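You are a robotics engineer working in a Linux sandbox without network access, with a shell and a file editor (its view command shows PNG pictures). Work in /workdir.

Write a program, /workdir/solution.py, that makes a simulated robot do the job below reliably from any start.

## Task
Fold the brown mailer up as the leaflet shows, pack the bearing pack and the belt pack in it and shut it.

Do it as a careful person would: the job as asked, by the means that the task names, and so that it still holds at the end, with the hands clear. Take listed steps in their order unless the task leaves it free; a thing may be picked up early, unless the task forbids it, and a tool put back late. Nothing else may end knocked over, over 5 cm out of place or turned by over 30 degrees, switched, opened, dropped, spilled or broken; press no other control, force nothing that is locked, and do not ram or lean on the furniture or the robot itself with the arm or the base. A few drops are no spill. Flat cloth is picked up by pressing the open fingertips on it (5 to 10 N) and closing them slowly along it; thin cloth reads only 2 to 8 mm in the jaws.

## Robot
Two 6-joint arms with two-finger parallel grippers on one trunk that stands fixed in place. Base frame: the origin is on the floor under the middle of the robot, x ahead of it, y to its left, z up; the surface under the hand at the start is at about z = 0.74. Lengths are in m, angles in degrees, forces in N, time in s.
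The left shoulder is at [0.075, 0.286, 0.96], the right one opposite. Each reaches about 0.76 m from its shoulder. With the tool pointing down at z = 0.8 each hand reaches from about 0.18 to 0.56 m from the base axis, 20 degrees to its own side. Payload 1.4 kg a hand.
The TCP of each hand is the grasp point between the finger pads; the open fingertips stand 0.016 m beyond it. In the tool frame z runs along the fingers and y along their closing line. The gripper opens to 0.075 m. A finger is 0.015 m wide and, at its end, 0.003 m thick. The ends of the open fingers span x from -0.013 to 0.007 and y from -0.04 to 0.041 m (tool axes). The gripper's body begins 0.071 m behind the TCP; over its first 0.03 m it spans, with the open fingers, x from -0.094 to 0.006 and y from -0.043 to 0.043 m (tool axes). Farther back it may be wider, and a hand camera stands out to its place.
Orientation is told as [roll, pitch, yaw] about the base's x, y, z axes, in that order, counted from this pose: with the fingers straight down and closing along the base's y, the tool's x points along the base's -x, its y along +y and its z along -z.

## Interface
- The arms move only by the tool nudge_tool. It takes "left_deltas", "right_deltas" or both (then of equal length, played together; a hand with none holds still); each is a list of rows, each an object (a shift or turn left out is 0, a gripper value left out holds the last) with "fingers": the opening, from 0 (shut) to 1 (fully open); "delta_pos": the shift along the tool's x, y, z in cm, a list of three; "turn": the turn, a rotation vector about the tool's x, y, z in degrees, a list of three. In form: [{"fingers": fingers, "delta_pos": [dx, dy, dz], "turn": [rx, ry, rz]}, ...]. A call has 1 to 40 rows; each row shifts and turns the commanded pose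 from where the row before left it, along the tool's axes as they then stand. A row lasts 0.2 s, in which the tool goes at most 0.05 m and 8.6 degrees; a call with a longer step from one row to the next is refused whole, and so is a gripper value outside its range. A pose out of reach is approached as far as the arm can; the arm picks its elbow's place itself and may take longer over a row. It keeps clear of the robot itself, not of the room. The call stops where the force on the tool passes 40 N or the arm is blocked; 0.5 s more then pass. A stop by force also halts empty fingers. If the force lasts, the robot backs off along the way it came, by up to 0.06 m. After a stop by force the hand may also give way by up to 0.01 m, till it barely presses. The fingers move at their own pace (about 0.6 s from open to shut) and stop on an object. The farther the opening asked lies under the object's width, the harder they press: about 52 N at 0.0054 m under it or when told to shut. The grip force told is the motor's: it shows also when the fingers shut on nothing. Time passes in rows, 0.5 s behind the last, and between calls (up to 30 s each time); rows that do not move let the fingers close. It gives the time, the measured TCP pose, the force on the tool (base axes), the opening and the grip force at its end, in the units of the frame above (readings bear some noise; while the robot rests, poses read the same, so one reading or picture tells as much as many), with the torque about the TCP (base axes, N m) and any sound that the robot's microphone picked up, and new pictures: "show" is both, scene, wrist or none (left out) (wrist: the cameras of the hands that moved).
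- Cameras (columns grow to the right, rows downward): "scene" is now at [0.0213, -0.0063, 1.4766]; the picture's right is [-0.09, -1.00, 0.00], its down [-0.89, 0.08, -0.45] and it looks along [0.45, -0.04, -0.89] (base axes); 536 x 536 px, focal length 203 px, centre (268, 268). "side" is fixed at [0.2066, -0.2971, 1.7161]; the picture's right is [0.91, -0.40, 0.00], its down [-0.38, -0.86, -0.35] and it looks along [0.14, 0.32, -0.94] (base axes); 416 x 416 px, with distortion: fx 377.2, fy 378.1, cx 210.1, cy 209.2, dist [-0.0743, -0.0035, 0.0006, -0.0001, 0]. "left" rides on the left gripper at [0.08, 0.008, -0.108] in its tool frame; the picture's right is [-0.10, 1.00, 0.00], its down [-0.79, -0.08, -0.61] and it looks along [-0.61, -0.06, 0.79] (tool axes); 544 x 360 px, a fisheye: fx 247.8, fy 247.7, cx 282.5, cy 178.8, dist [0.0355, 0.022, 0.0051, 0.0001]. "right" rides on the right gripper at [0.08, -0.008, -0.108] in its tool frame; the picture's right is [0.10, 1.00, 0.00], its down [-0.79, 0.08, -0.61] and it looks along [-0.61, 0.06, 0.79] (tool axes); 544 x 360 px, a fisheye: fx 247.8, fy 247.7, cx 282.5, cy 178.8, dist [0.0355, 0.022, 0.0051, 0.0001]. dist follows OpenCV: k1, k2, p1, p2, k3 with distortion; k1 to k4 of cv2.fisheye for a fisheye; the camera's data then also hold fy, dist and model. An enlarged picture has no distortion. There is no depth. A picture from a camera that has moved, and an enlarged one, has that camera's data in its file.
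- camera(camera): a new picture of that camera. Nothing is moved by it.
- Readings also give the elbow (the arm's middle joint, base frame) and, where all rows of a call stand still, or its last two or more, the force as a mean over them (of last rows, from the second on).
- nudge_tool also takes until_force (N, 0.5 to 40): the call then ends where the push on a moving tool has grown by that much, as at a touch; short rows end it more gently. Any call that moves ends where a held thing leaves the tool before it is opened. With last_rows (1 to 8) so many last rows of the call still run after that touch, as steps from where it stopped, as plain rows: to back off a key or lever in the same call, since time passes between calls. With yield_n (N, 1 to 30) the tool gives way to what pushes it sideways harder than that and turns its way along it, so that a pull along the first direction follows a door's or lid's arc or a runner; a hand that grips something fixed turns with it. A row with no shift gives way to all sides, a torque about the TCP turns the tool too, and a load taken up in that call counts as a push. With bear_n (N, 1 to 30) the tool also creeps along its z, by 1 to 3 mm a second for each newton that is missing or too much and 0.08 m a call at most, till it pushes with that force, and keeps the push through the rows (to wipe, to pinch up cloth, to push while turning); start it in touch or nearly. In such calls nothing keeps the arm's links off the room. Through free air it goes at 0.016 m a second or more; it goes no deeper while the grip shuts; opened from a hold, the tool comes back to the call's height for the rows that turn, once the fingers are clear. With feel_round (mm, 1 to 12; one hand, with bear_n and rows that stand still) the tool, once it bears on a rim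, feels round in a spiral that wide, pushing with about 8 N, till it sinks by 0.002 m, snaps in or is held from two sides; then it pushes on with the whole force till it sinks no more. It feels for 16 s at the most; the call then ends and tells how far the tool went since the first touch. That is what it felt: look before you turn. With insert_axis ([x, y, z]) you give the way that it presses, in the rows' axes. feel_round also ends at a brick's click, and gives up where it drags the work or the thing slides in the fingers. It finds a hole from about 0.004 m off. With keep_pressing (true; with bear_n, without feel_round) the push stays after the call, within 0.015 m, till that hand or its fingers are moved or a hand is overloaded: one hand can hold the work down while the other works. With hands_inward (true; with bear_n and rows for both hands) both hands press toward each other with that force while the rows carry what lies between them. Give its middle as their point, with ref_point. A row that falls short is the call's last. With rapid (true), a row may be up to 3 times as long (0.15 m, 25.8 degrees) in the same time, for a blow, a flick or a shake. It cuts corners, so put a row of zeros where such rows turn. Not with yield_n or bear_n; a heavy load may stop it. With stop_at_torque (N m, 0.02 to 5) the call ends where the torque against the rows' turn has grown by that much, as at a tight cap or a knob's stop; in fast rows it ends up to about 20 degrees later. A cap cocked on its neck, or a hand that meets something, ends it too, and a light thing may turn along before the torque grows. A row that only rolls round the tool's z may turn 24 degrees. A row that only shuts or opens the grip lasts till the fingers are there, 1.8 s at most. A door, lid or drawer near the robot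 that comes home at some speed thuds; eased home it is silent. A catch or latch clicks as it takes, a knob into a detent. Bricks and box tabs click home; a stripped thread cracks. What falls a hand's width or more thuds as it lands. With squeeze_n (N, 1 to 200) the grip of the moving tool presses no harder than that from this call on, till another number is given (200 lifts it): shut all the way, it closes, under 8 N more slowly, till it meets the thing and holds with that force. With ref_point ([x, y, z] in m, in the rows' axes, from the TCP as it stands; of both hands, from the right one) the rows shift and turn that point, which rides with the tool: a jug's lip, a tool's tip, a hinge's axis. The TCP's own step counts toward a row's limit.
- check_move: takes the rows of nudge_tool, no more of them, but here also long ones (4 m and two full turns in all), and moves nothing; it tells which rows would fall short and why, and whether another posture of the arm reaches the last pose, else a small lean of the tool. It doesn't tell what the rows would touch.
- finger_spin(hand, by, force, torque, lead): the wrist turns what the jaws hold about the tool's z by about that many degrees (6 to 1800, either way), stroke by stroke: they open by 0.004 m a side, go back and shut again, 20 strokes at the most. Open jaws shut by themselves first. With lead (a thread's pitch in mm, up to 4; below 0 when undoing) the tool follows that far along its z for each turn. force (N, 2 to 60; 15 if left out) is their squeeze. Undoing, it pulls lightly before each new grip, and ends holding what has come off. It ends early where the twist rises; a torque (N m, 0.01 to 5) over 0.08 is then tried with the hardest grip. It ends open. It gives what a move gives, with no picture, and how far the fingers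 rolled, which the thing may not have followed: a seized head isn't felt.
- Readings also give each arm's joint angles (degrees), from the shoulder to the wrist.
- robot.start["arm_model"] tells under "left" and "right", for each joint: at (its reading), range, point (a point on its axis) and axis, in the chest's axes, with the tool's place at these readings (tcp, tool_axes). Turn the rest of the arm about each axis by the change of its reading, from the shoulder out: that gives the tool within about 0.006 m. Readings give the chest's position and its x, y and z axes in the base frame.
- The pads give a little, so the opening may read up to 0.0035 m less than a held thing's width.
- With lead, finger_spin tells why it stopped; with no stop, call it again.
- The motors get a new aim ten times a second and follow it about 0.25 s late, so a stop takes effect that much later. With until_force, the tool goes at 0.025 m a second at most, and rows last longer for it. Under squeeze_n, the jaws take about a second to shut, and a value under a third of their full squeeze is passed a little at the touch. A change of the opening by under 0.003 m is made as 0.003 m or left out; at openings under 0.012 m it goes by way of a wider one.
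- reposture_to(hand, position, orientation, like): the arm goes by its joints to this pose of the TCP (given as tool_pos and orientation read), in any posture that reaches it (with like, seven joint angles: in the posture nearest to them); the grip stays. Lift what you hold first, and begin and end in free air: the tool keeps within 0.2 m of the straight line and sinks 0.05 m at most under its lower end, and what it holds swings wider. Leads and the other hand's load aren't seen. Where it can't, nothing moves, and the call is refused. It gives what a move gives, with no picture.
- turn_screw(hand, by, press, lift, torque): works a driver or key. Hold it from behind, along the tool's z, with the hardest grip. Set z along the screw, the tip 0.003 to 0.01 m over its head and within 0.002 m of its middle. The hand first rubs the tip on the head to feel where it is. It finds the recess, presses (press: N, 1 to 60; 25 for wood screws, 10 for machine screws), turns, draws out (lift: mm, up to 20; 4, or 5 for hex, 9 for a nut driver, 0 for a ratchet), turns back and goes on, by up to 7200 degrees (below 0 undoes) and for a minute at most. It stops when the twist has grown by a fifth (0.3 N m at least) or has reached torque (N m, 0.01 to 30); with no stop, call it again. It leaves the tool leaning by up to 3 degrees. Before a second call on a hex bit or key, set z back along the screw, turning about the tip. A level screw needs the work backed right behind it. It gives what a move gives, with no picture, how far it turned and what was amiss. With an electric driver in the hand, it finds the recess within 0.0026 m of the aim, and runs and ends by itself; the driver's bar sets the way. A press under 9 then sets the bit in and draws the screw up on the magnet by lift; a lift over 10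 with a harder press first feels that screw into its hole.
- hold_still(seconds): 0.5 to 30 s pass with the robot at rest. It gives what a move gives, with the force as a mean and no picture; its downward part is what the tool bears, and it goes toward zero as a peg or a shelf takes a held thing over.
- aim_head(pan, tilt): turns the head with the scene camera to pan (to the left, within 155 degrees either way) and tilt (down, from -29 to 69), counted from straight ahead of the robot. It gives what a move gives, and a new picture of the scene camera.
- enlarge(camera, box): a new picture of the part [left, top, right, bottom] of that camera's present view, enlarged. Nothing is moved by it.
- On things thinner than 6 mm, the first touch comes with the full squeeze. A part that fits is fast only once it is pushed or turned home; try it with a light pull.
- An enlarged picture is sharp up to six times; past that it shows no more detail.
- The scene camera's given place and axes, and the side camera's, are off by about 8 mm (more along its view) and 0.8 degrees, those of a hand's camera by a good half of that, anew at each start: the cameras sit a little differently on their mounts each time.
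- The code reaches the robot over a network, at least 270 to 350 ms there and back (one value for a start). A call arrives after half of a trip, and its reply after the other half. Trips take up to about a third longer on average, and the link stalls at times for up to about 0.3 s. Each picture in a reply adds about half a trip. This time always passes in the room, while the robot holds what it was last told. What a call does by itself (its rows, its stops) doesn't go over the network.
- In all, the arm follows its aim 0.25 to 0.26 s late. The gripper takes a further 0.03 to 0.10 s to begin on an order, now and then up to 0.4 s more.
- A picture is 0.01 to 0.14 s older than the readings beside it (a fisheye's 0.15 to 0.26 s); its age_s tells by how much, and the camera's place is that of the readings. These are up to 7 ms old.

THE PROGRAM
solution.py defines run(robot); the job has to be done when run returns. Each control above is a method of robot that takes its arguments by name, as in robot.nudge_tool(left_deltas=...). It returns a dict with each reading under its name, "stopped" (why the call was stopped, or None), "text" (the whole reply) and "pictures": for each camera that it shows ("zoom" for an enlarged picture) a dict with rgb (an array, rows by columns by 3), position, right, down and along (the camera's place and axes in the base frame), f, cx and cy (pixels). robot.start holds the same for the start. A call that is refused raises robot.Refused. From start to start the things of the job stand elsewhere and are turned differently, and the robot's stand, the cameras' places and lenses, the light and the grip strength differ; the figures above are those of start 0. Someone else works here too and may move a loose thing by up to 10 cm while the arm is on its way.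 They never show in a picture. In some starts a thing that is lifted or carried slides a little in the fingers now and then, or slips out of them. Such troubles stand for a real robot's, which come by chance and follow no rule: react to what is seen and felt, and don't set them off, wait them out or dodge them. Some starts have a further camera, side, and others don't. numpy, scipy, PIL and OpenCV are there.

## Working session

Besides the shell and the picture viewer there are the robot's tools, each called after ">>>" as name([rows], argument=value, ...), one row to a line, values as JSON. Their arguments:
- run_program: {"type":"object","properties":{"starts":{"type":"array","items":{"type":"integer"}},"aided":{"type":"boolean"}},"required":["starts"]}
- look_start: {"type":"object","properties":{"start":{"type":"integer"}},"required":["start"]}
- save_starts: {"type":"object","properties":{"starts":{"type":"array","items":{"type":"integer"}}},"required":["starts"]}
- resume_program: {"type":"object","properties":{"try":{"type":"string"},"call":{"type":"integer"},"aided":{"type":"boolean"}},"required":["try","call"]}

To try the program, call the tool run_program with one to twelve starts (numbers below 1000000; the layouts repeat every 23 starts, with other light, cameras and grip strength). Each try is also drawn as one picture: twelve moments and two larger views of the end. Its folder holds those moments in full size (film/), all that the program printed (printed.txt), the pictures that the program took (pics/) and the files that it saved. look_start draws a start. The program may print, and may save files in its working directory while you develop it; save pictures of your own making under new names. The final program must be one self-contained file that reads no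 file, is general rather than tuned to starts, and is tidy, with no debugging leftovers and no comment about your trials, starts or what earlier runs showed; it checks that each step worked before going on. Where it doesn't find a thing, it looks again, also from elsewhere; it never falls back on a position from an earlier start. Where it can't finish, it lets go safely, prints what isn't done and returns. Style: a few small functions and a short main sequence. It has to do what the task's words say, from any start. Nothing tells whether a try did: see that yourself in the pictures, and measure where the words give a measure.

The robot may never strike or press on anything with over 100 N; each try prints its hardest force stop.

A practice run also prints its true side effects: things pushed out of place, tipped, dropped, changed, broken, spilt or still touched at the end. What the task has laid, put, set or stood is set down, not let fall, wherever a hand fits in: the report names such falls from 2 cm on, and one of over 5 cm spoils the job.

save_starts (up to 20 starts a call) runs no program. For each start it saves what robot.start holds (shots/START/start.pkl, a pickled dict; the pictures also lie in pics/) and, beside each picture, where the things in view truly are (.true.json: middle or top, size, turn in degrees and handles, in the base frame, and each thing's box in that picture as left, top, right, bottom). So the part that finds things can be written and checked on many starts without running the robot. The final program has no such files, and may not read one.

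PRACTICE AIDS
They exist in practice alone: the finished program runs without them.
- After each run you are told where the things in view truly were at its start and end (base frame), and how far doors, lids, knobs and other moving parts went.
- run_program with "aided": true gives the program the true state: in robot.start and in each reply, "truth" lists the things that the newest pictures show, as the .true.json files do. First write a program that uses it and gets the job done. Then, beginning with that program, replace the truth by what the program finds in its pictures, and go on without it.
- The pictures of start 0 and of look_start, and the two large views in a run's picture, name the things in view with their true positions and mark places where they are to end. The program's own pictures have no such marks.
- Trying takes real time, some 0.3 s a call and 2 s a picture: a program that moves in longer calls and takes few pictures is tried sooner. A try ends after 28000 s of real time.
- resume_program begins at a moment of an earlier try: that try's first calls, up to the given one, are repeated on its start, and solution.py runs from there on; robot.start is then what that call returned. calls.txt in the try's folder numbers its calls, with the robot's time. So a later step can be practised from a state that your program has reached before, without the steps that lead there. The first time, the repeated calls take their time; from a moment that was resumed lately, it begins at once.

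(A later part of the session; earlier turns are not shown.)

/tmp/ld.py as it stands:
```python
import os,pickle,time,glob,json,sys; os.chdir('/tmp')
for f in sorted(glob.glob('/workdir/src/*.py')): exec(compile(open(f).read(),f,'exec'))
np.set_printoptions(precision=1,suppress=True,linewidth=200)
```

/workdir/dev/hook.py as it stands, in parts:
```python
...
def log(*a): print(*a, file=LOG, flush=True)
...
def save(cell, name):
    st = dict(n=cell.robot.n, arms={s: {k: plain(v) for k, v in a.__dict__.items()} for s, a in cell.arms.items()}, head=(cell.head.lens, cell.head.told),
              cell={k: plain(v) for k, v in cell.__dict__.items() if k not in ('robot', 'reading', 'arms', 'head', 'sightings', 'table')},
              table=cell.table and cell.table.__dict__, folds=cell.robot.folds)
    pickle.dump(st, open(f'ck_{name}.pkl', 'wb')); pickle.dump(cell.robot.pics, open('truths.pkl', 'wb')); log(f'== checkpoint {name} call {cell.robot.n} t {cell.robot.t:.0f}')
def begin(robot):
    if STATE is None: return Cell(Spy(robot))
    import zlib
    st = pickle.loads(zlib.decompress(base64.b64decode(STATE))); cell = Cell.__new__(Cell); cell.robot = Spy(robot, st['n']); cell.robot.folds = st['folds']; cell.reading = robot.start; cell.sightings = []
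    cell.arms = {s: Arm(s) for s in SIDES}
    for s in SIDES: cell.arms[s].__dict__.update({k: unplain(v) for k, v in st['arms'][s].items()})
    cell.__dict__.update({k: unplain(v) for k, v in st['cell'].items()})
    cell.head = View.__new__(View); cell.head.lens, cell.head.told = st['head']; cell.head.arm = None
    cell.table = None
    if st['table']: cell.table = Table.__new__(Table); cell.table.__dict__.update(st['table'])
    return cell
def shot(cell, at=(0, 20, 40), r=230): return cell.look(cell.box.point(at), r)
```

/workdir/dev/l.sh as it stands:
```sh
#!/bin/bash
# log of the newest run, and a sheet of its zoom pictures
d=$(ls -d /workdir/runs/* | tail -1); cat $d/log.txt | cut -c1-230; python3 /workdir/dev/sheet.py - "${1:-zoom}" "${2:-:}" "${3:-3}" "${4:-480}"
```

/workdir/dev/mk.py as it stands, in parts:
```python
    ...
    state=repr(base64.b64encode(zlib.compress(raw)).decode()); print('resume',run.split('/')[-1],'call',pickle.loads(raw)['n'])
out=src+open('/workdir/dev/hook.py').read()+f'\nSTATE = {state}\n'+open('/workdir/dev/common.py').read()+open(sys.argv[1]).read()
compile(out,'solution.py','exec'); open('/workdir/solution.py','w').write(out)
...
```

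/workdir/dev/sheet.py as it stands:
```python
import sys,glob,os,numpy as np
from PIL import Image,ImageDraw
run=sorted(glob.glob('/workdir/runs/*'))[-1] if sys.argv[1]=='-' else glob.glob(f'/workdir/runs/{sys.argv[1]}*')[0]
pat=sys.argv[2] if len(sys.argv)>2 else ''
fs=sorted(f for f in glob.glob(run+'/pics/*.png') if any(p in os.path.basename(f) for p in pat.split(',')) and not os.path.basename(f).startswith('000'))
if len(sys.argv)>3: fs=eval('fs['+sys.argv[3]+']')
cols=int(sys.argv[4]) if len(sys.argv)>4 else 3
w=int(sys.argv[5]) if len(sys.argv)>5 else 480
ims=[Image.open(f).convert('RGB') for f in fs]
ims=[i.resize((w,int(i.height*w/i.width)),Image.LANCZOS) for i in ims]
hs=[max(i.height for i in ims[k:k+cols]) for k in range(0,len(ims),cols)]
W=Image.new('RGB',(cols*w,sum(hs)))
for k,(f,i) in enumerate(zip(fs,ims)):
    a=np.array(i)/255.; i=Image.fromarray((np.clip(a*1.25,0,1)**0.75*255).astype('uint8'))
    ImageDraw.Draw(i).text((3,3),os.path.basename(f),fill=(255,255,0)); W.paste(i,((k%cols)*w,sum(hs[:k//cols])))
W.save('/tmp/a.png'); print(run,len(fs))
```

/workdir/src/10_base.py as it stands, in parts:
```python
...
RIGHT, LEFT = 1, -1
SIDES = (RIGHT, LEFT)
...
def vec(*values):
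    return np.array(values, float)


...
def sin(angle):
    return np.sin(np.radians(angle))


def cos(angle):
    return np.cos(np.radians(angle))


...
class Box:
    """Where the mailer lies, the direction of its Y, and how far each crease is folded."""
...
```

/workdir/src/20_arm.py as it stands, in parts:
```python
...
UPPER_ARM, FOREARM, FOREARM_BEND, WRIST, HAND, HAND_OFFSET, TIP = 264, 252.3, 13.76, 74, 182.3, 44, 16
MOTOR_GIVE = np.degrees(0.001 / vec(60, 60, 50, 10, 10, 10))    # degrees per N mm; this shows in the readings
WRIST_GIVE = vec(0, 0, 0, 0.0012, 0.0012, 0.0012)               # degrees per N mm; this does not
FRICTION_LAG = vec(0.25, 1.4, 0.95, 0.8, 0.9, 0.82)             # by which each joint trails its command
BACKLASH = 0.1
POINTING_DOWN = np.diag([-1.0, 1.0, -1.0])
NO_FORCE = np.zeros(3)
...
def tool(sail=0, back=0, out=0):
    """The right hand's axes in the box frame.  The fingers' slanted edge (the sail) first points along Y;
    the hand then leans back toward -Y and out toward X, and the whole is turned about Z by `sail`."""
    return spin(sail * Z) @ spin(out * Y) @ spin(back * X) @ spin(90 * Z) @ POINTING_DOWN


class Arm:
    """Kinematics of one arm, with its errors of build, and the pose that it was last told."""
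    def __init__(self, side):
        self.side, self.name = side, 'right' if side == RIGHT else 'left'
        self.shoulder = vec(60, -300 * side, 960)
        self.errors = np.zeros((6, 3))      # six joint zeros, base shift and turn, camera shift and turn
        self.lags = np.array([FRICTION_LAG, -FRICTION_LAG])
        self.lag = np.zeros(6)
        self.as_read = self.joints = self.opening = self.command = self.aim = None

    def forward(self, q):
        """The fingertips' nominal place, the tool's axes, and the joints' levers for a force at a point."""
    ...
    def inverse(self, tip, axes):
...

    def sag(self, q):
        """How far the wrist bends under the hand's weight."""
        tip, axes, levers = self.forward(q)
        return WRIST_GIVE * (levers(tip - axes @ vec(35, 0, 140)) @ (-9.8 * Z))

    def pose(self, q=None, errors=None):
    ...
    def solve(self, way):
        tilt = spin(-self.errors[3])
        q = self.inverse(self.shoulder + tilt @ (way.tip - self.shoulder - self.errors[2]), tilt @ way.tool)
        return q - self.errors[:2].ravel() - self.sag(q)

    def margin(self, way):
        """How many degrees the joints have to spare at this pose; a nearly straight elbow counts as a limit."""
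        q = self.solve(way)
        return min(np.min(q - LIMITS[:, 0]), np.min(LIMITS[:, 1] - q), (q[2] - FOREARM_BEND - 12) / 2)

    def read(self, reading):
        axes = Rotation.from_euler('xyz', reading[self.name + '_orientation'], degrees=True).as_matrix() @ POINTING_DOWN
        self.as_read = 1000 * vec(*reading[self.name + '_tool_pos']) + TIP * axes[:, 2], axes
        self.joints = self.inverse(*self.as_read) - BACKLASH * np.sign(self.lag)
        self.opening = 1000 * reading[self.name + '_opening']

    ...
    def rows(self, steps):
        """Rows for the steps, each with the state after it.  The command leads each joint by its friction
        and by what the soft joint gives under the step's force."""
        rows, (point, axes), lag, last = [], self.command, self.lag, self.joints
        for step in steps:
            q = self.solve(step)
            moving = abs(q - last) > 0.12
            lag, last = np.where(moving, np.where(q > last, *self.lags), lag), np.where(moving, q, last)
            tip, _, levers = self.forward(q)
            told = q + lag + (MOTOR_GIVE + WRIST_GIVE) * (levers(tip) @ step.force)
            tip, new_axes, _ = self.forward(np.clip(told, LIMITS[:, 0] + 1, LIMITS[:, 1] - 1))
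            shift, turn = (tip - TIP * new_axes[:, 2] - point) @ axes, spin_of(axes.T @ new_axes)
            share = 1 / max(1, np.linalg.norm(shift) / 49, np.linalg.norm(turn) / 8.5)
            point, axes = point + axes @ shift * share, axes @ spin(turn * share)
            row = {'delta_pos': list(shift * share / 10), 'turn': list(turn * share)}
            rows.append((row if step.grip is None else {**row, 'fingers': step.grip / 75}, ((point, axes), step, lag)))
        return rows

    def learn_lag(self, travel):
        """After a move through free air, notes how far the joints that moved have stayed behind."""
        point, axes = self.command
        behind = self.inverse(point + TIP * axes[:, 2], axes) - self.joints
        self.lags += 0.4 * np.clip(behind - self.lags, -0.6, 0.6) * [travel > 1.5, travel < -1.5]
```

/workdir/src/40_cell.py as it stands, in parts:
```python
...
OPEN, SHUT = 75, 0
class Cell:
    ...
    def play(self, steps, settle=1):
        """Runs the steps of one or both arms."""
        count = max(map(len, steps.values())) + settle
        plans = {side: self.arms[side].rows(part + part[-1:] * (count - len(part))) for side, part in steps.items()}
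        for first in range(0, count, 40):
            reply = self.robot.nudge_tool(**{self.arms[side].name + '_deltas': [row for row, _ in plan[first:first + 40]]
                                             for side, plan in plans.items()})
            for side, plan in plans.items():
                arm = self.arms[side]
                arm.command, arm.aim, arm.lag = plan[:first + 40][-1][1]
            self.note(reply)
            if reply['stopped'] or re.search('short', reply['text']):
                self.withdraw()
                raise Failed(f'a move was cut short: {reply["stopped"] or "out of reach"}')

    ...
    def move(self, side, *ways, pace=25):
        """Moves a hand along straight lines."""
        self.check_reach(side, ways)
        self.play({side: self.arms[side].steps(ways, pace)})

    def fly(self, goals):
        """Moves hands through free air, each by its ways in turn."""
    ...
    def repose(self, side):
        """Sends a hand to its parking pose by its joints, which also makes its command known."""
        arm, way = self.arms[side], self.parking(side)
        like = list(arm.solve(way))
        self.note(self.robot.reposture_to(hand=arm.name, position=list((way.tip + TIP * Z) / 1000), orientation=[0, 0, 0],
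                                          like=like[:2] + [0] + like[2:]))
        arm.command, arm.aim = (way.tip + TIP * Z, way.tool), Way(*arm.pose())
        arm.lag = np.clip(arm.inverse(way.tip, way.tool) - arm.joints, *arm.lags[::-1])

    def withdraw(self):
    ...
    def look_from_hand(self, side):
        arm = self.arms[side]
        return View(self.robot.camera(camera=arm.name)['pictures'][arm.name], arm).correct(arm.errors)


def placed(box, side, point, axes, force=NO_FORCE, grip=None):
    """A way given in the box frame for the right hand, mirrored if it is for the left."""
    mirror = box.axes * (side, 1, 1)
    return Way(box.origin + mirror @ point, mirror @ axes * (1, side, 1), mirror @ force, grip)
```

>>> run_program(starts=[21,7])

```text
start 21: the program crashed; ended at 53 s after 28 calls; force stops 0; side effects: none; picture: runs/022_start21/film.png
truly, at the start (base frame, m): brown mailer middle [0.459, 0.015, 0.741], turned -99.0 degrees; bearing pack middle [0.484, 0.314, 0.748], turned -34.0 degrees; brown mailer inside top [0.463, 0.014, 0.743], turned -99.0 degrees; belt pack middle [0.551, -0.329, 0.748], turned 99.0 degrees; brown mailer left front ear middle [0.398, 0.134, 0.741], turned to -0.0 degrees (shut 90.0, open 0.0); brown mailer front wall middle [0.379, 0.028, 0.741], turned to 0.0 degrees (shut 90.0, open 0.0); brown mailer right front ear middle [0.363, -0.079, 0.741], turned to -0.0 degrees (shut 90.0, open 0.0); brown mailer left outer wall middle [0.478, 0.131, 0.741], turned to -0.0 degrees (shut 90.0, open 0.0); brown mailer left wall top middle [0.484, 0.163, 0.741], turned to 0.0 degrees (shut 90.0, open 0.0); brown mailer left inner wall middle [0.489, 0.194, 0.741], turned to 0.0 degrees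 (shut 90.0, open 0.0); brown mailer right wall top middle [0.435, -0.133, 0.741], turned to 0.0 degrees (shut 90.0, open 0.0); brown mailer right inner wall middle [0.43, -0.165, 0.741], turned to 0.0 degrees (shut 90.0, open 0.0); brown mailer right outer wall middle [0.44, -0.101, 0.741], turned to -0.0 degrees (shut 90.0, open 0.0); brown mailer left back ear middle [0.556, 0.108, 0.741], turned to 0.0 degrees (shut 90.0, open 0.0); brown mailer right back ear middle [0.521, -0.105, 0.741], turned to 0.0 degrees (shut 90.0, open 0.0); brown mailer back wall middle [0.54, 0.002, 0.741], turned to -0.0 degrees (shut 90.0, open 0.0)
truly, at the end (base frame, m): brown mailer middle [0.459, 0.015, 0.741], turned -99.0 degrees; bearing pack middle [0.484, 0.314, 0.748], turned -34.0 degrees; brown mailer inside top [0.463, 0.014, 0.743], turned -99.0 degrees; belt pack middle [0.551, -0.329, 0.748], turned 99.0 degrees; brown mailer left front ear middle [0.398, 0.134, 0.741], turned to -0.0 degrees (shut 90.0, open 0.0); brown mailer right inner wall middle [0.43, -0.165, 0.741], turned to 0.0 degrees (shut 90.0, open 0.0); brown mailer right front ear middle [0.363, -0.079, 0.741], turned to -0.0 degrees (shut 90.0, open 0.0); brown mailer right wall top middle [0.435, -0.133, 0.741], turned to 0.0 degrees (shut 90.0, open 0.0); silicone sock middle [0.423, 0.498, 0.75], turned -90.0 degrees; brown mailer left inner wall middle [0.489, 0.194, 0.741], turned to 0.0 degrees (shut 90.0, open 0.0); brown mailer left wall top middle [0.484, 0.163, 0.741], turned to 0.0 degrees (shut 90.0, open 0.0); brown mailer right outer wall middle [0.44, -0.101, 0.741], turned to -0.0 degrees (shut 90.0, open 0.0); brown mailer left outer wall middle [0.478, 0.131, 0.741], turned to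 -0.0 degrees (shut 90.0, open 0.0); brown mailer front wall middle [0.379, 0.028, 0.741], turned to 0.0 degrees (shut 90.0, open 0.0); brown mailer right back ear middle [0.521, -0.105, 0.741], turned to 0.0 degrees (shut 90.0, open 0.0); brown mailer left back ear middle [0.556, 0.108, 0.741], turned to 0.0 degrees (shut 90.0, open 0.0)
truly, parts that move: brown mailer left front ear turns from 90 (shut) to 0 (open) degrees: -0 at the start, -0 to -0 on the way, -0 at the end; brown mailer front wall turns from 90 (shut) to 0 (open) degrees: 0 at the start, 0 to 0 on the way, 0 at the end; brown mailer right front ear turns from 90 (shut) to 0 (open) degrees: -0 at the start, -0 to -0 on the way, -0 at the end; brown mailer left outer wall turns from 90 (shut) to 0 (open) degrees: -0 at the start, -0 to -0 on the way, -0 at the end; brown mailer left wall top turns from 90 (shut) to 0 (open) degrees: 0 at the start, 0 to 0 on the way, 0 at the end; brown mailer left inner wall turns from 90 (shut) to 0 (open) degrees: 0 at the start, 0 to 0 on the way, 0 at the end; brown mailer right wall top turns from 90 (shut) to 0 (open) degrees: 0 at the start, 0 to 0 on the way, 0 at the end; brown mailer right inner wall turns from 90 (shut) to 0 (open) degrees: 0 at the start, 0 to 0 on the way, 0 at the end
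Traceback (most recent call last):
  File "solution.py", line 699, in run
    cell.fly({s: [Way(*cell.arms[s].pose(cell.arms[s].solve(ws[s]) - flip * sg[s] * back * vec(1, .8, .8, 1.3, 1.3, 1.3)))] for s in SIDES})
    ~~~~~~~~^^^^^^^^^^^^^^^^^^^^^^^^^^^^^^^^^^^^^^^^^^^^^^^^^^^^^^^^^^^^^^^^^^^^^^^^^^^^^^^^^^^^^^^^^^^^^^^^^^^^^^^^^^^^^^^^^^^^^^^^^^^^^^^^
  File "solution.py", line 509, in fly
    self.play(steps, settle=2)
    ~~~~~~~~~^^^^^^^^^^^^^^^^^
  File "solution.py", line 630, in play
    _play(self, steps, **kw)
    ~~~~~^^^^^^^^^^^^^^^^^^^
  File "solution.py", line 488, in play
    raise Failed(f'a move was cut short: {reply["stopped"] or "out of reach"}')
<run_path>.Failed: a move was cut short: stopped in row 4 (right hand): the arm was blocked (forearm on something outside); the commanded pose is now the measured one

start 7: the program ran to its end; ended at 110 s after 58 calls; force stops 0; side effects: none; picture: runs/022_start7/film.png
truly, at the start (base frame, m): brown mailer middle [0.447, -0.163, 0.741], turned 14.0 degrees; bearing pack middle [0.36, 0.166, 0.748], turned -154.0 degrees; brown mailer inside top [0.446, -0.159, 0.743], turned 14.0 degrees; belt pack middle [0.377, -0.353, 0.748], turned 61.0 degrees; brown mailer left lid wing middle [0.312, -0.03, 0.741], turned to 0.0 degrees (shut 90.0, open 0.0); brown mailer left wall top middle [0.302, -0.2, 0.741], turned to 0.0 degrees (shut 90.0, open 0.0); brown mailer left outer wall middle [0.333, -0.192, 0.741], turned to -0.0 degrees (shut 90.0, open 0.0); brown mailer left front ear middle [0.362, -0.267, 0.741], turned to -0.0 degrees (shut 90.0, open 0.0); brown mailer left inner wall middle [0.271, -0.207, 0.741], turned to 0.0 degrees (shut 90.0, open 0.0); brown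 mailer tuck flap middle [0.389, 0.067, 0.741], turned to -0.0 degrees (shut 90.0, open 0.0); brown mailer left back ear middle [0.323, -0.112, 0.741], turned to 0.0 degrees (shut 90.0, open 0.0); brown mailer lid middle [0.408, -0.006, 0.741], turned to -0.0 degrees (shut 90.0, open 0.0); brown mailer front wall middle [0.467, -0.242, 0.741], turned to 0.0 degrees (shut 90.0, open 0.0); brown mailer back wall middle [0.427, -0.084, 0.741], turned to -0.0 degrees (shut 90.0, open 0.0); brown mailer right lid wing middle [0.503, 0.018, 0.741], turned to 0.0 degrees (shut 90.0, open 0.0); brown mailer right back ear middle [0.532, -0.059, 0.741], turned to 0.0 degrees (shut 90.0, open 0.0)
truly, at the end (base frame, m): brown mailer middle [0.447, -0.163, 0.741], turned 14.0 degrees; bearing pack middle [0.36, 0.166, 0.748], turned -154.0 degrees; brown mailer inside top [0.446, -0.159, 0.743], turned 14.0 degrees; belt pack middle [0.377, -0.353, 0.748], turned 61.0 degrees; brown mailer left front ear middle [0.362, -0.267, 0.741], turned to -0.0 degrees (shut 90.0, open 0.0); brown mailer left outer wall middle [0.333, -0.192, 0.741], turned to -0.0 degrees (shut 90.0, open 0.0); brown mailer left wall top middle [0.302, -0.2, 0.741], turned to 0.0 degrees (shut 90.0, open 0.0); brown mailer left inner wall middle [0.271, -0.207, 0.741], turned to 0.0 degrees (shut 90.0, open 0.0); brown mailer front wall middle [0.467, -0.242, 0.741], turned to 0.0 degrees (shut 90.0, open 0.0); brown mailer left back ear middle [0.323, -0.112, 0.741], turned to 0.0 degrees (shut 90.0, open 0.0); brown mailer tuck flap middle [0.389, 0.067, 0.741], turned to -0.0 degrees (shut 90.0, open 0.0); brown mailer back wall middle [0.427, -0.084, 0.741], turned to -0.0 degrees (shut 90.0,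 open 0.0); brown mailer left lid wing middle [0.312, -0.03, 0.741], turned to 0.0 degrees (shut 90.0, open 0.0); brown mailer lid middle [0.408, -0.006, 0.741], turned to -0.0 degrees (shut 90.0, open 0.0); brown mailer right front ear middle [0.571, -0.214, 0.741], turned to -0.0 degrees (shut 90.0, open 0.0); brown mailer right outer wall middle [0.561, -0.134, 0.741], turned to -0.0 degrees (shut 90.0, open 0.0)
truly, parts that move: brown mailer left lid wing turns from 90 (shut) to 0 (open) degrees: 0 at the start, 0 to 0 on the way, 0 at the end; brown mailer left wall top turns from 90 (shut) to 0 (open) degrees: 0 at the start, 0 to 0 on the way, 0 at the end; brown mailer left outer wall turns from 90 (shut) to 0 (open) degrees: -0 at the start, -0 to -0 on the way, -0 at the end; brown mailer left front ear turns from 90 (shut) to 0 (open) degrees: -0 at the start, -0 to -0 on the way, -0 at the end; brown mailer left inner wall turns from 90 (shut) to 0 (open) degrees: 0 at the start, 0 to 0 on the way, 0 at the end; brown mailer tuck flap turns from 90 (shut) to 0 (open) degrees: -0 at the start, -0 to -0 on the way, -0 at the end; brown mailer left back ear turns from 90 (shut) to 0 (open) degrees: 0 at the start, 0 to 0 on the way, 0 at the end; brown mailer lid turns from 90 (shut) to 0 (open) degrees: -0 at the start, -0 to -0 on the way, -0 at the end
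```

```bash
cd /workdir; tail -5 runs/022_start21/calls.txt | cut -c1-300; cat > /tmp/t2.py <<'EOF'
exec(open('/tmp/ld.py').read())
np.set_printoptions(precision=2)
arms={s:Arm(s) for s in SIDES}
rng=np.random.default_rng(1)
def rnd(s):
    a=arms[s]
    while 1:
        w = placed(Box((0, 0, 740), 0), s, vec(rng.uniform(170, 300), rng.uniform(250, 600), rng.uniform(130, 180)), tool(rng.uniform(0, 100), rng.uniform(-5, 40), rng.uniform(-5, 35)))
        if a.margin(w) > 8: return w
for k in range(8):
    ws = {s: rnd(s) for s in SIDES}; sg = {s: rng.choice([-1, 1], 6) for s in SIDES}
    w=ws[1]; print(k,w.tip.round(),'wrist',(w.tip-HAND*w.tool[:,2]-HAND_OFFSET*w.tool[:,0]).round(),arms[1].solve(w).round())
D=pickle.load(open('/workdir/runs/022_start7/fric.pkl','rb'))
for s in SIDES:
    a=arms[s]; d=[x for x in D if x[0]==s]
    sg=np.array([x[1] for x in d]); q=np.array([x[2] for x in d]); b=np.array([x[3]-x[2] for x in d])
    T=[]
    for qq in q:
        tip,axes,lev=a.forward(qq); T.append(lev(tip-axes@vec(35,0,140))@(-Z)/100)
    T=np.array(T)
    for j in range(6):
        A=np.c_[np.ones(len(d)),T[:,j],sg[:,j],sg[:,j]*abs(T[:,j])]
        if j==1: A=np.c_[A,sg[:,j]*sin(q[:,1])]
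        c=np.linalg.lstsq(A,b[:,j],rcond=None)[0]; c0=np.linalg.lstsq(A[:,[0,2]],b[:,j],rcond=None)[0]
        print(s,j,c,'res',(A@c-b[:,j]).std().round(2),'const',(A[:,[0,2]]@c0-b[:,j]).std().round(2),'T range',T[:,j].min().round(1),T[:,j].max().round(1))
EOF
python3 /tmp/t2.py
```

```text
24 46.8 s nudge_tool
25 48.4 s nudge_tool
26 50.1 s nudge_tool
27 51.5 s reposture_to
28 52.8 s reposture_to
0 [ 393. -278.  897.] wrist [ 346. -331. 1071.] [ -6.  -1. 125.  28.  71.  -0.]
1 [ 435. -175.  893.] wrist [ 411. -268. 1054.] [  5.  15. 111.  27.  63.  12.]
2 [ 279. -195.  913.] wrist [ 316. -264. 1083.] [  8.   1. 119.  66.  53. -76.]
3 [ 398. -286.  899.] wrist [ 364. -385. 1056.] [-16.   8. 118.  35.  54.  -5.]
4 [ 313. -260.  890.] wrist [ 335. -298. 1072.] [  0.   1. 121.  51.  78.   1.]
5 [ 335. -299.  883.] wrist [ 368. -376. 1051.] [-14.  14. 110.  58.  64. -20.]
6 [ 321. -184.  884.] wrist [ 364. -226. 1062.] [ 14.  11. 112.  53.  70. -16.]
7 [ 426. -220.  871.] wrist [ 389. -292. 1040.] [  1.  11. 119.  25.  58. -39.]
1 0 [-0.04  0.    0.29  0.  ] res 0.15 const 0.15 T range 0.0 0.0
1 1 [ 0.05 -0.1   0.87  0.01  0.67] res 0.12 const 0.17 T range 2.3 3.8
1 2 [-0.18  0.05  0.94  0.02] res 0.16 const 0.16 T range 2.0 2.8
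1 3 [ 0.01 -0.11  0.72  0.63] res 0.16 const 0.19 T range -0.4 0.5
1 4 [-0.02 -0.65  0.73  1.47] res 0.12 const 0.17 T range -0.0 0.2
1 5 [ 0.07  3.7   0.68 -3.91] res 0.13 const 0.15 T range -0.0 0.0
-1 0 [0.03 0.   0.36 0.  ] res 0.22 const 0.22 T range 0.0 0.0
-1 1 [ 0.15 -0.09  0.33  0.22  0.24] res 0.17 const 0.34 T range 1.7 4.5
-1 2 [-0.16  0.05  1.31 -0.25] res 0.27 const 0.28 T range 2.0 3.0
-1 3 [-0.14 -0.3   0.64  0.42] res 0.24 const 0.26 T range -0.3 0.6
-1 4 [ 0.09 -1.23  0.65  1.28] res 0.12 const 0.18 T range -0.1 0.2
-1 5 [ 0.16  4.81  0.95 -2.6 ] res 0.16 const 0.19 T range -0.1 0.0
```

View /workdir/runs/022_start21/film.png

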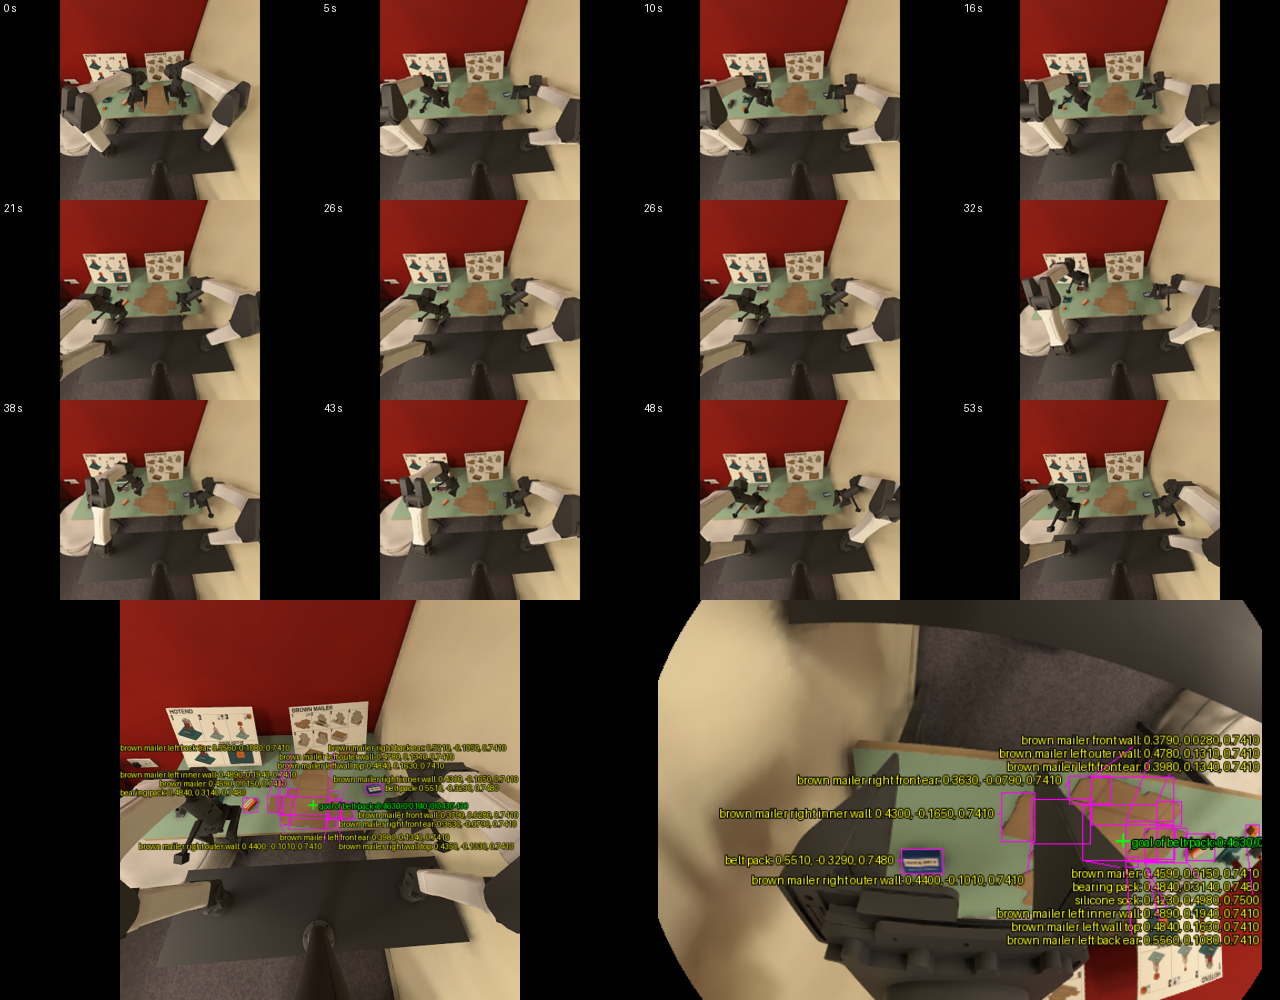

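```bash
cd /workdir
python3 - <<'EOF'
s=open('src/20_arm.py').read()
s=s.replace("""FRICTION_LAG = vec(0.25, 1.4, 0.95, 0.8, 0.9, 0.82)             # by which each joint trails its command
""","""FRICTION_LAG = vec(0.28, 0.3, 0.28, 0.7, 0.75, 0.75)            # by which an unloaded joint trails its command
LOAD_FRICTION = 0.12
WEIGHTS = vec(0, 26, 20, 9.8, 9.8, 9.8)                         # what each joint carries, reckoned at the hand
""")
s=s.replace("""        self.lags = np.array([FRICTION_LAG, -FRICTION_LAG])
        self.lag = np.zeros(6)
        self.as_read = self.joints = self.opening = self.command = self.aim = None
""","""        self.friction, self.going = FRICTION_LAG.copy(), np.zeros(6)
        self.as_read = self.joints = self.opening = self.command = self.aim = self.turning_point = None
""")
s=s.replace('''    def sag(self, q):
        """How far the wrist bends under the hand's weight."""
        tip, axes, levers = self.forward(q)
        return WRIST_GIVE * (levers(tip - axes @ vec(35, 0, 140)) @ (-9.8 * Z))
''','''    def torques(self, q, force=NO_FORCE):
        """The joints' torques from the arm's weight, and for a push of the fingertips."""
        tip, axes, levers = self.forward(q)
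        return -WEIGHTS * levers(tip - axes @ vec(35, 0, 140))[:, 2], levers(tip) @ force

    def sag(self, q):
        return WRIST_GIVE * self.torques(q)[0]

    def lag(self, q, force=NO_FORCE):
        weight, push = self.torques(q, force)
        return self.friction + LOAD_FRICTION * MOTOR_GIVE * abs(weight - push)
''')
s=s.replace("BACKLASH * np.sign(self.lag)","BACKLASH * self.going")
a=s.index("        rows, (point, axes), lag, last"); b=s.index("            tip, new_axes, _")
s=s[:a]+'''        rows, (point, axes), going, turning_point = [], self.command, self.going, self.turning_point
        for step in steps:
            q = self.solve(step)
            moving = (abs(q - turning_point) > 0.3) | ((q - turning_point) * going > 0)
            going, turning_point = np.where(moving, np.sign(q - turning_point), going), np.where(moving, q, turning_point)
            told = q + going * self.lag(q, step.force) + (MOTOR_GIVE + WRIST_GIVE) * self.torques(q, step.force)[1]
'''+s[b:]
s=s.replace("((point, axes), step, lag)))","((point, axes), step, going, turning_point)))")
a=s.index("        self.lags += ")
s=s[:a]+"        self.friction += 0.3 * np.clip(behind * self.going - self.lag(self.joints), -0.5, 0.5) * (travel * self.going > 1.5)\n\n\n"
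open('src/20_arm.py','w').write(s)
s=open('src/40_cell.py').read()
s=s.replace("arm.command, arm.aim, arm.lag = plan","arm.command, arm.aim, arm.going, arm.turning_point = plan")
s=s.replace("        arm.lag = np.clip(arm.inverse(way.tip, way.tool) - arm.joints, *arm.lags[::-1])\n","        arm.going, arm.turning_point = np.zeros(6), arm.joints\n")
open('src/40_cell.py','w').write(s)
s=open('dev/hook.py').read()
s=s.replace("    cell.__dict__.update({k: unplain","""    for a in cell.arms.values():
        if 'lag' in a.__dict__: a.going = np.sign(a.__dict__.pop('lag')); a.turning_point = a.joints; del a.lags
    cell.__dict__.update({k: unplain""")
open('dev/hook.py','w').write(s)
EOF
cat >> dev/common.py <<'EOF'

def J(cell, s):
    a = cell.arms[s]; p, ax = a.command
    log('     q-aim', a.joints - a.solve(a.aim), 'told-q', a.inverse(p + TIP * ax[:, 2], ax) - a.joints, 'lag', a.going * a.lag(a.joints))
EOF
cat > dev/x.py <<'EOF'
def run(robot):
    cell = begin(robot)
    b = cell.box; R = lambda *a, **k: placed(b, RIGHT, *a, **k); L = lambda *a, **k: placed(b, LEFT, *a, **k)
    th, tc = tool(90, 30, 0), tool(0, 34, 8)
    cell.fly({LEFT: [L(vec(40, -5, 40), th, grip=OPEN)], RIGHT: [R(vec(82, 228, 40), tc, grip=SHUT)]})
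    cell.move(LEFT, L(vec(40, -5, 16), th), L(vec(40, -5, 5), th), L(vec(40, -5, 5), th), L(vec(40, -5, 5), th, -16 * Z), pace=12); J(cell, LEFT)
    p = vec(82, 228, 3)
    cell.move(RIGHT, R(p + 10 * Z, tc), R(p, tc), R(p, tc), R(p, tc, -3 * Z), pace=10); J(cell, RIGHT)
    cell.look_from_hand(RIGHT)
    cell.move(RIGHT, *[R(p - 6 * X, tc, vec(-3.5, 0, z)) for z in (-3, -3, -2.3, -1.6, -1)]); J(cell, RIGHT)
    cell.look_from_hand(RIGHT)
    for a in ((0, 1, 2, 3), (4, 6, 9, 12), (16, 20, 25, 30), (35, 40, 45, 50, 55, 60)):
        cell.move(RIGHT, *[R(vec(75, 52.5 + 175 * cos(k), 3 + 175 * sin(k)), tc, vec(-3.5, -0.7 * sin(k), 0.7 * cos(k) * min(1, k / 4))) for k in a])
        cell.look_from_hand(RIGHT)
    cell.move(RIGHT, R(vec(160, 52.5 + 175 * cos(60), 3 + 175 * sin(60)), tc))
    shot(cell)
    save(cell, 'lifted')
EOF
python3 dev/mk.py dev/x.py 018 placed
```

```text
resume 018_start21 call 33
dry run: worst margin [np.float64(9.849214963942199), ('right', array([ 82., 228.,  40.]))]
```

>>> resume_program(try="018_start21", call=33, aided=true)

```text
start 21: the program ran to its end; ended at 89 s after 16 calls; force stops 0; side effects: spares box is still touched; picture: runs/023_start21/film.png
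truly, at the start (base frame, m): brown mailer middle [0.459, 0.015, 0.741], turned -99.0 degrees; bearing pack middle [0.484, 0.314, 0.748], turned -34.0 degrees; brown mailer inside top [0.463, 0.014, 0.743], turned -99.0 degrees; belt pack middle [0.551, -0.329, 0.748], turned 99.0 degrees; brown mailer left front ear middle [0.398, 0.134, 0.741], turned to -0.0 degrees (shut 90.0, open 0.0); brown mailer front wall middle [0.379, 0.028, 0.741], turned to 0.0 degrees (shut 90.0, open 0.0); brown mailer right front ear middle [0.363, -0.079, 0.741], turned to -0.0 degrees (shut 90.0, open 0.0); brown mailer left outer wall middle [0.478, 0.131, 0.741], turned to -0.0 degrees (shut 90.0, open 0.0); brown mailer left wall top middle [0.484, 0.163, 0.741], turned to 0.0 degrees (shut 90.0, open 0.0); brown mailer left inner wall middle [0.489, 0.194, 0.741], turned to 0.0 degrees (shut 90.0, open 0.0); brown mailer right wall top middle [0.435, -0.133, 0.741], turned to 0.0 degrees (shut 90.0, open 0.0); brown mailer right inner wall middle [0.43, -0.165, 0.741], turned to 0.0 degrees (shut 90.0, open 0.0); brown mailer right outer wall middle [0.44, -0.101, 0.741], turned to -0.0 degrees (shut 90.0, open 0.0); brown mailer left back ear middle [0.556, 0.108, 0.741], turned to 0.0 degrees (shut 90.0, open 0.0); brown mailer right back ear middle [0.521, -0.105, 0.741], turned to 0.0 degrees (shut 90.0, open 0.0); brown mailer back wall middle [0.54, 0.002, 0.741], turned to -0.0 degrees (shut 90.0, open 0.0)
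truly, at the end (base frame, m): brown mailer middle [0.427, 0.003, 0.741], turned -93.0 degrees; bearing pack middle [0.484, 0.314, 0.748], turned -34.0 degrees; brown mailer inside top [0.431, 0.003, 0.743], turned -93.0 degrees; belt pack middle [0.551, -0.329, 0.748], turned 99.0 degrees; brown mailer left outer wall middle [0.433, 0.121, 0.741], turned to 0.0 degrees (shut 90.0, open 0.0); brown mailer front wall middle [0.346, 0.008, 0.742], turned to 0.1 degrees (shut 90.0, open 0.0); brown mailer left front ear middle [0.352, 0.115, 0.742], turned to 0.0 degrees (shut 90.0, open 0.0); brown mailer left wall top middle [0.435, 0.153, 0.742], turned to 0.7 degrees (shut 90.0, open 0.0); brown mailer back wall middle [0.508, -0.001, 0.742], turned to 0.1 degrees (shut 90.0, open 0.0); brown mailer left back ear middle [0.512, 0.107, 0.742], turned to 0.0 degrees (shut 90.0, open 0.0); brown mailer left inner wall middle [0.436, 0.185, 0.742], turned to -0.0 degrees (shut 90.0, open 0.0); brown mailer right outer wall middle [0.421, -0.114, 0.742], turned to 0.3 degrees (shut 90.0, open 0.0); brown mailer right front ear middle [0.341, -0.1, 0.742], turned to 0.0 degrees (shut 90.0, open 0.0); brown mailer right back ear middle [0.501, -0.109, 0.742], turned to 0.0 degrees (shut 90.0, open 0.0); brown mailer left lid wing middle [0.594, 0.093, 0.742], turned to 0.0 degrees (shut 90.0, open 0.0); brown mailer right lid wing middle [0.583, -0.103, 0.742], turned to 0.0 degrees (shut 90.0, open 0.0)
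truly, parts that move: brown mailer left front ear turns from 90 (shut) to 0 (open) degrees: -0 at the start, -0 to -0 on the way, 0 at the end; brown mailer front wall turns from 90 (shut) to 0 (open) degrees: 0 at the start, 0 to 0.1 on the way, 0.1 at the end; brown mailer right front ear turns from 90 (shut) to 0 (open) degrees: -0 at the start, -0 to -0 on the way, 0 at the end; brown mailer left outer wall turns from 90 (shut) to 0 (open) degrees: -0 at the start, -0 to 0.1 on the way, 0 at the end; brown mailer left wall top turns from 90 (shut) to 0 (open) degrees: 0 at the start, 0 to 0.7 on the way, 0.7 at the end; brown mailer left inner wall turns from 90 (shut) to 0 (open) degrees: 0 at the start, 0 to 0 on the way, -0 at the end; brown mailer right wall top turns from 90 (shut) to 0 (open) degrees: 0 at the start, 0 to 0.8 on the way, 0.8 at the end; brown mailer right inner wall turns from 90 (shut) to 0 (open) degrees: 0 at the start, 0 to 0 on the way, -0 at the end
```

```bash
cd /workdir; dev/l.sh right,zoom -7:-1
```

```text
34 68s l aim [-40.  -5.  40.] err [-1.9 -3.6 -2.4] F [-3. -6.  1.] o 74.9
34 68s r aim [ 82. 228.  40.] err [ 2.6 -4.9 -8.1] F [  6. -12.   1.] o 0.0
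35 70s l aim [-40.  -5.   5.] err [ -4.4 -10.5  -4. ] F [-0. -0. 24.] o 74.5
     q-aim [ 0.3 -0.2  1.   1.   0.3 -0.4] told-q [-0.   7.4  4.   3.7  3.3 -0.3] lag [ 0.2  1.5  1.  -0.9 -1.  -0.9]
36 73s r aim [ 82. 228.   3.] err [ 1.7 -4.7 -0.7] F [  7. -14.  10.] o 0.0
     q-aim [-0.  -0.5  0.7  0.7 -0.2 -0.2] told-q [0.4 4.1 1.6 0.9 0.9 0.9] lag [ 0.3  2.1  1.3 -0.9  0.8  0.9]
  [37] TRUE [0.426, 0.003, 0.741] -4.0 tilt 0 
38 75s r aim [ 76. 228.   3.] err [-3.  -5.4  0.6] F [ 12. -15.   5.] o 0.0
     q-aim [ 0.5 -0.1 -0.3  1.5  0.2  0.4] told-q [ 2.   2.5 -1.  -1.9 -3.2  1.6] lag [ 0.3  2.1 -1.3  0.9  0.8  0.9]
  [39] TRUE [0.426, 0.003, 0.741] -4.0 tilt 0 
40 78s r aim [ 75. 227.  12.] err [-4.7 -2.6  2.1] F [ 1.  8. -5.] o 0.0
  [41] TRUE [0.427, 0.003, 0.741] -3.0 tilt 0 back=2
42 80s r aim [ 75. 224.  39.] err [-33.9  -8.9   8.8] F [-7. 15. -2.] o 0.0
  [43] TRUE [0.427, 0.003, 0.741] -3.0 tilt 0 
44 83s r aim [ 75. 204.  90.] err [-33.   -2.9   9.8] F [-6. 14. -1.] o 0.0
  [45] TRUE [0.427, 0.003, 0.741] -3.0 tilt 0 
46 86s r aim [ 75. 140. 155.] err [-34.8  -6.3   8.3] F [-5. 10.  1.] o 0.0
  [47] TRUE [0.427, 0.003, 0.741] -3.0 tilt 0 
48 88s r aim [160. 140. 155.] err [ 0.2 -1.5 -3.1] F [-3.  8.  1.] o 0.0
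  [49] TRUE [0.427, 0.003, 0.741] -3.0 tilt 0 
== checkpoint lifted call 49 t 88
/workdir/runs/023_start21 6
```

View /tmp/a.png

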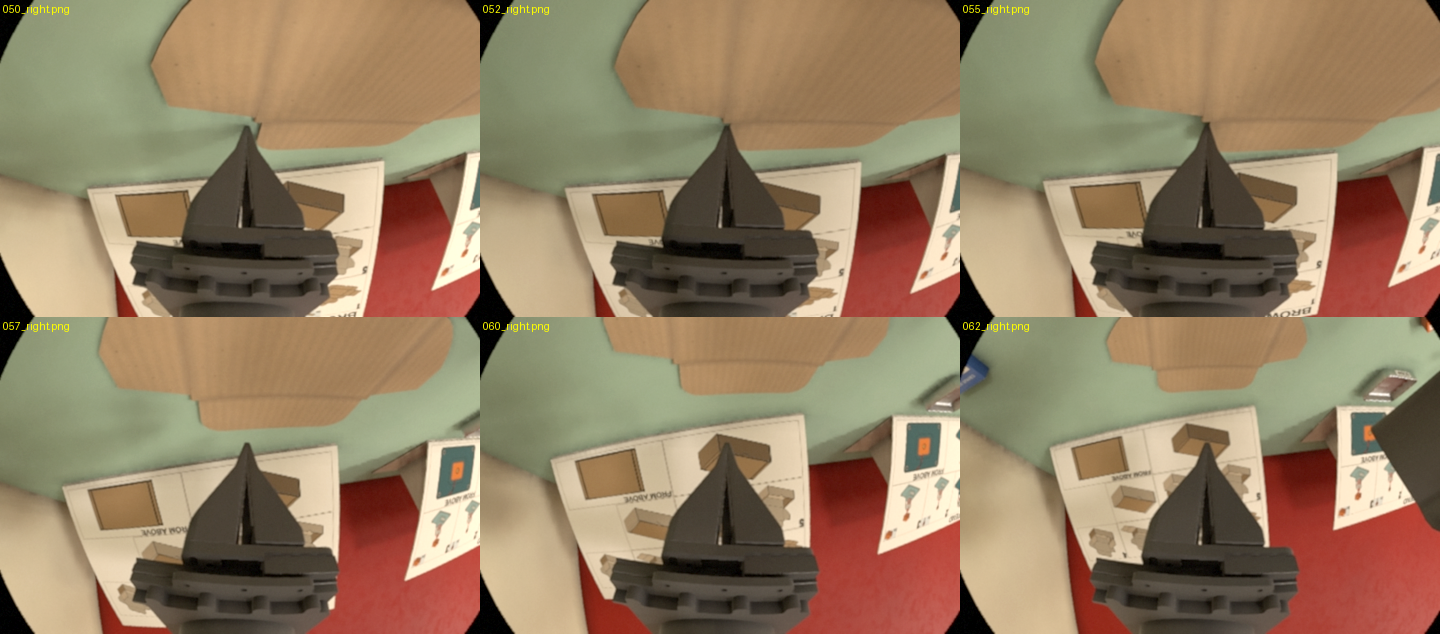

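```bash
cd /workdir; cat > dev/x.py <<'EOF'
def run(robot):
    cell = begin(robot)
    b = cell.box; R = lambda *a, **k: placed(b, RIGHT, *a, **k); L = lambda *a, **k: placed(b, LEFT, *a, **k)
    th, tc = tool(90, 30, 0), tool(0, 34, 12)
    o = 37.5 * tc[:, 1]
    p = vec(80, 236, 3) + o
    cell.fly({LEFT: [L(vec(40, 0, 40), th, grip=OPEN)], RIGHT: [R(p + 40 * Z, tc, grip=OPEN)]})
    cell.move(LEFT, L(vec(40, 0, 16), th), L(vec(40, 0, 5), th), L(vec(40, 0, 5), th), L(vec(40, 0, 5), th, -16 * Z), pace=12)
    cell.move(RIGHT, R(p + 10 * Z, tc), R(p, tc), R(p, tc), R(p, tc, -3 * Z), pace=10); J(cell, RIGHT)
    cell.look_from_hand(RIGHT)
    cell.move(RIGHT, *[R(p - 7 * X, tc, vec(-3.5, 0, z)) for z in (-3, -3, -2.3, -1.6, -1)]); J(cell, RIGHT)
    cell.look_from_hand(RIGHT)
    for a in ((0, 1, 2, 3), (4, 6, 9, 12), (16, 20, 25, 30), (35, 40, 45, 50, 55, 60)):
        cell.move(RIGHT, *[R(vec(73, 57.5 + 178 * cos(k), 3 + 178 * sin(k)) + o, tc, vec(-3.5, -0.7 * sin(k), 0.7 * cos(k) * min(1, k / 4))) for k in a])
        cell.look_from_hand(RIGHT)
    cell.move(RIGHT, R(vec(160, 52.5 + 175 * cos(60), 13 + 175 * sin(60)), tc))
    shot(cell)
    save(cell, 'lifted')
EOF
python3 dev/mk.py dev/x.py 018 placed
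```

```text
resume 018_start21 call 33
UNREACHABLE right [ 43. 236.  51.] [23. 79. 23. 43. 97. 31.] line [705, 510]
UNREACHABLE right [ 43. 236.  21.] [23. 79. 29. 37. 97. 30.] line [707, 503]
UNREACHABLE right [ 43. 236.  11.] [23. 80. 30. 35. 97. 30.] line [707, 503]
UNREACHABLE right [ 43. 236.  11.] [23. 80. 30. 35. 97. 30.] line [707, 503]
UNREACHABLE right [ 43. 236.  11.] [23. 80. 30. 35. 97. 30.] line [707, 503]
UNREACHABLE right [ 36. 236.  11.] [23. 83. 23. 38. 97. 31.] line [709, 503]
UNREACHABLE right [ 36. 236.  11.] [23. 83. 23. 38. 97. 31.] line [709, 503]
UNREACHABLE right [ 36. 236.  11.] [23. 83. 23. 38. 97. 31.] line [709, 503]
UNREACHABLE right [ 36. 236.  11.] [23. 83. 23. 38. 97. 31.] line [709, 503]
UNREACHABLE right [ 36. 236.  11.] [23. 83. 23. 38. 97. 31.] line [709, 503]
UNREACHABLE right [ 36. 236.  11.] [23. 82. 25. 38. 97. 31.] line [712, 503]
UNREACHABLE right [ 36. 235.  14.] [23. 82. 24. 38. 97. 31.] line [712, 503]
UNREACHABLE right [ 36. 235.  17.] [23. 82. 24. 39. 97. 31.] line [712, 503]
UNREACHABLE right [ 36. 235.  20.] [23. 81. 24. 39. 97. 31.] line [712, 503]
UNREACHABLE right [ 36. 235.  23.] [23. 81. 24. 39. 97. 31.] line [712, 503]
UNREACHABLE right [ 36. 235.  29.] [23. 80. 24. 40. 97. 31.] line [712, 503]
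UNREACHABLE right [ 36. 233.  39.] [23. 79. 25. 41. 97. 31.] line [712, 503]
UNREACHABLE right [ 36. 232.  48.] [23. 77. 26. 41. 97. 31.] line [712, 503]
UNREACHABLE right [ 36. 229.  60.] [24. 75. 28. 41. 97. 31.] line [712, 503]
dry run: worst margin [np.float64(-1.470623950199351), ('right', array([ 43., 236.,  51.]))]
```

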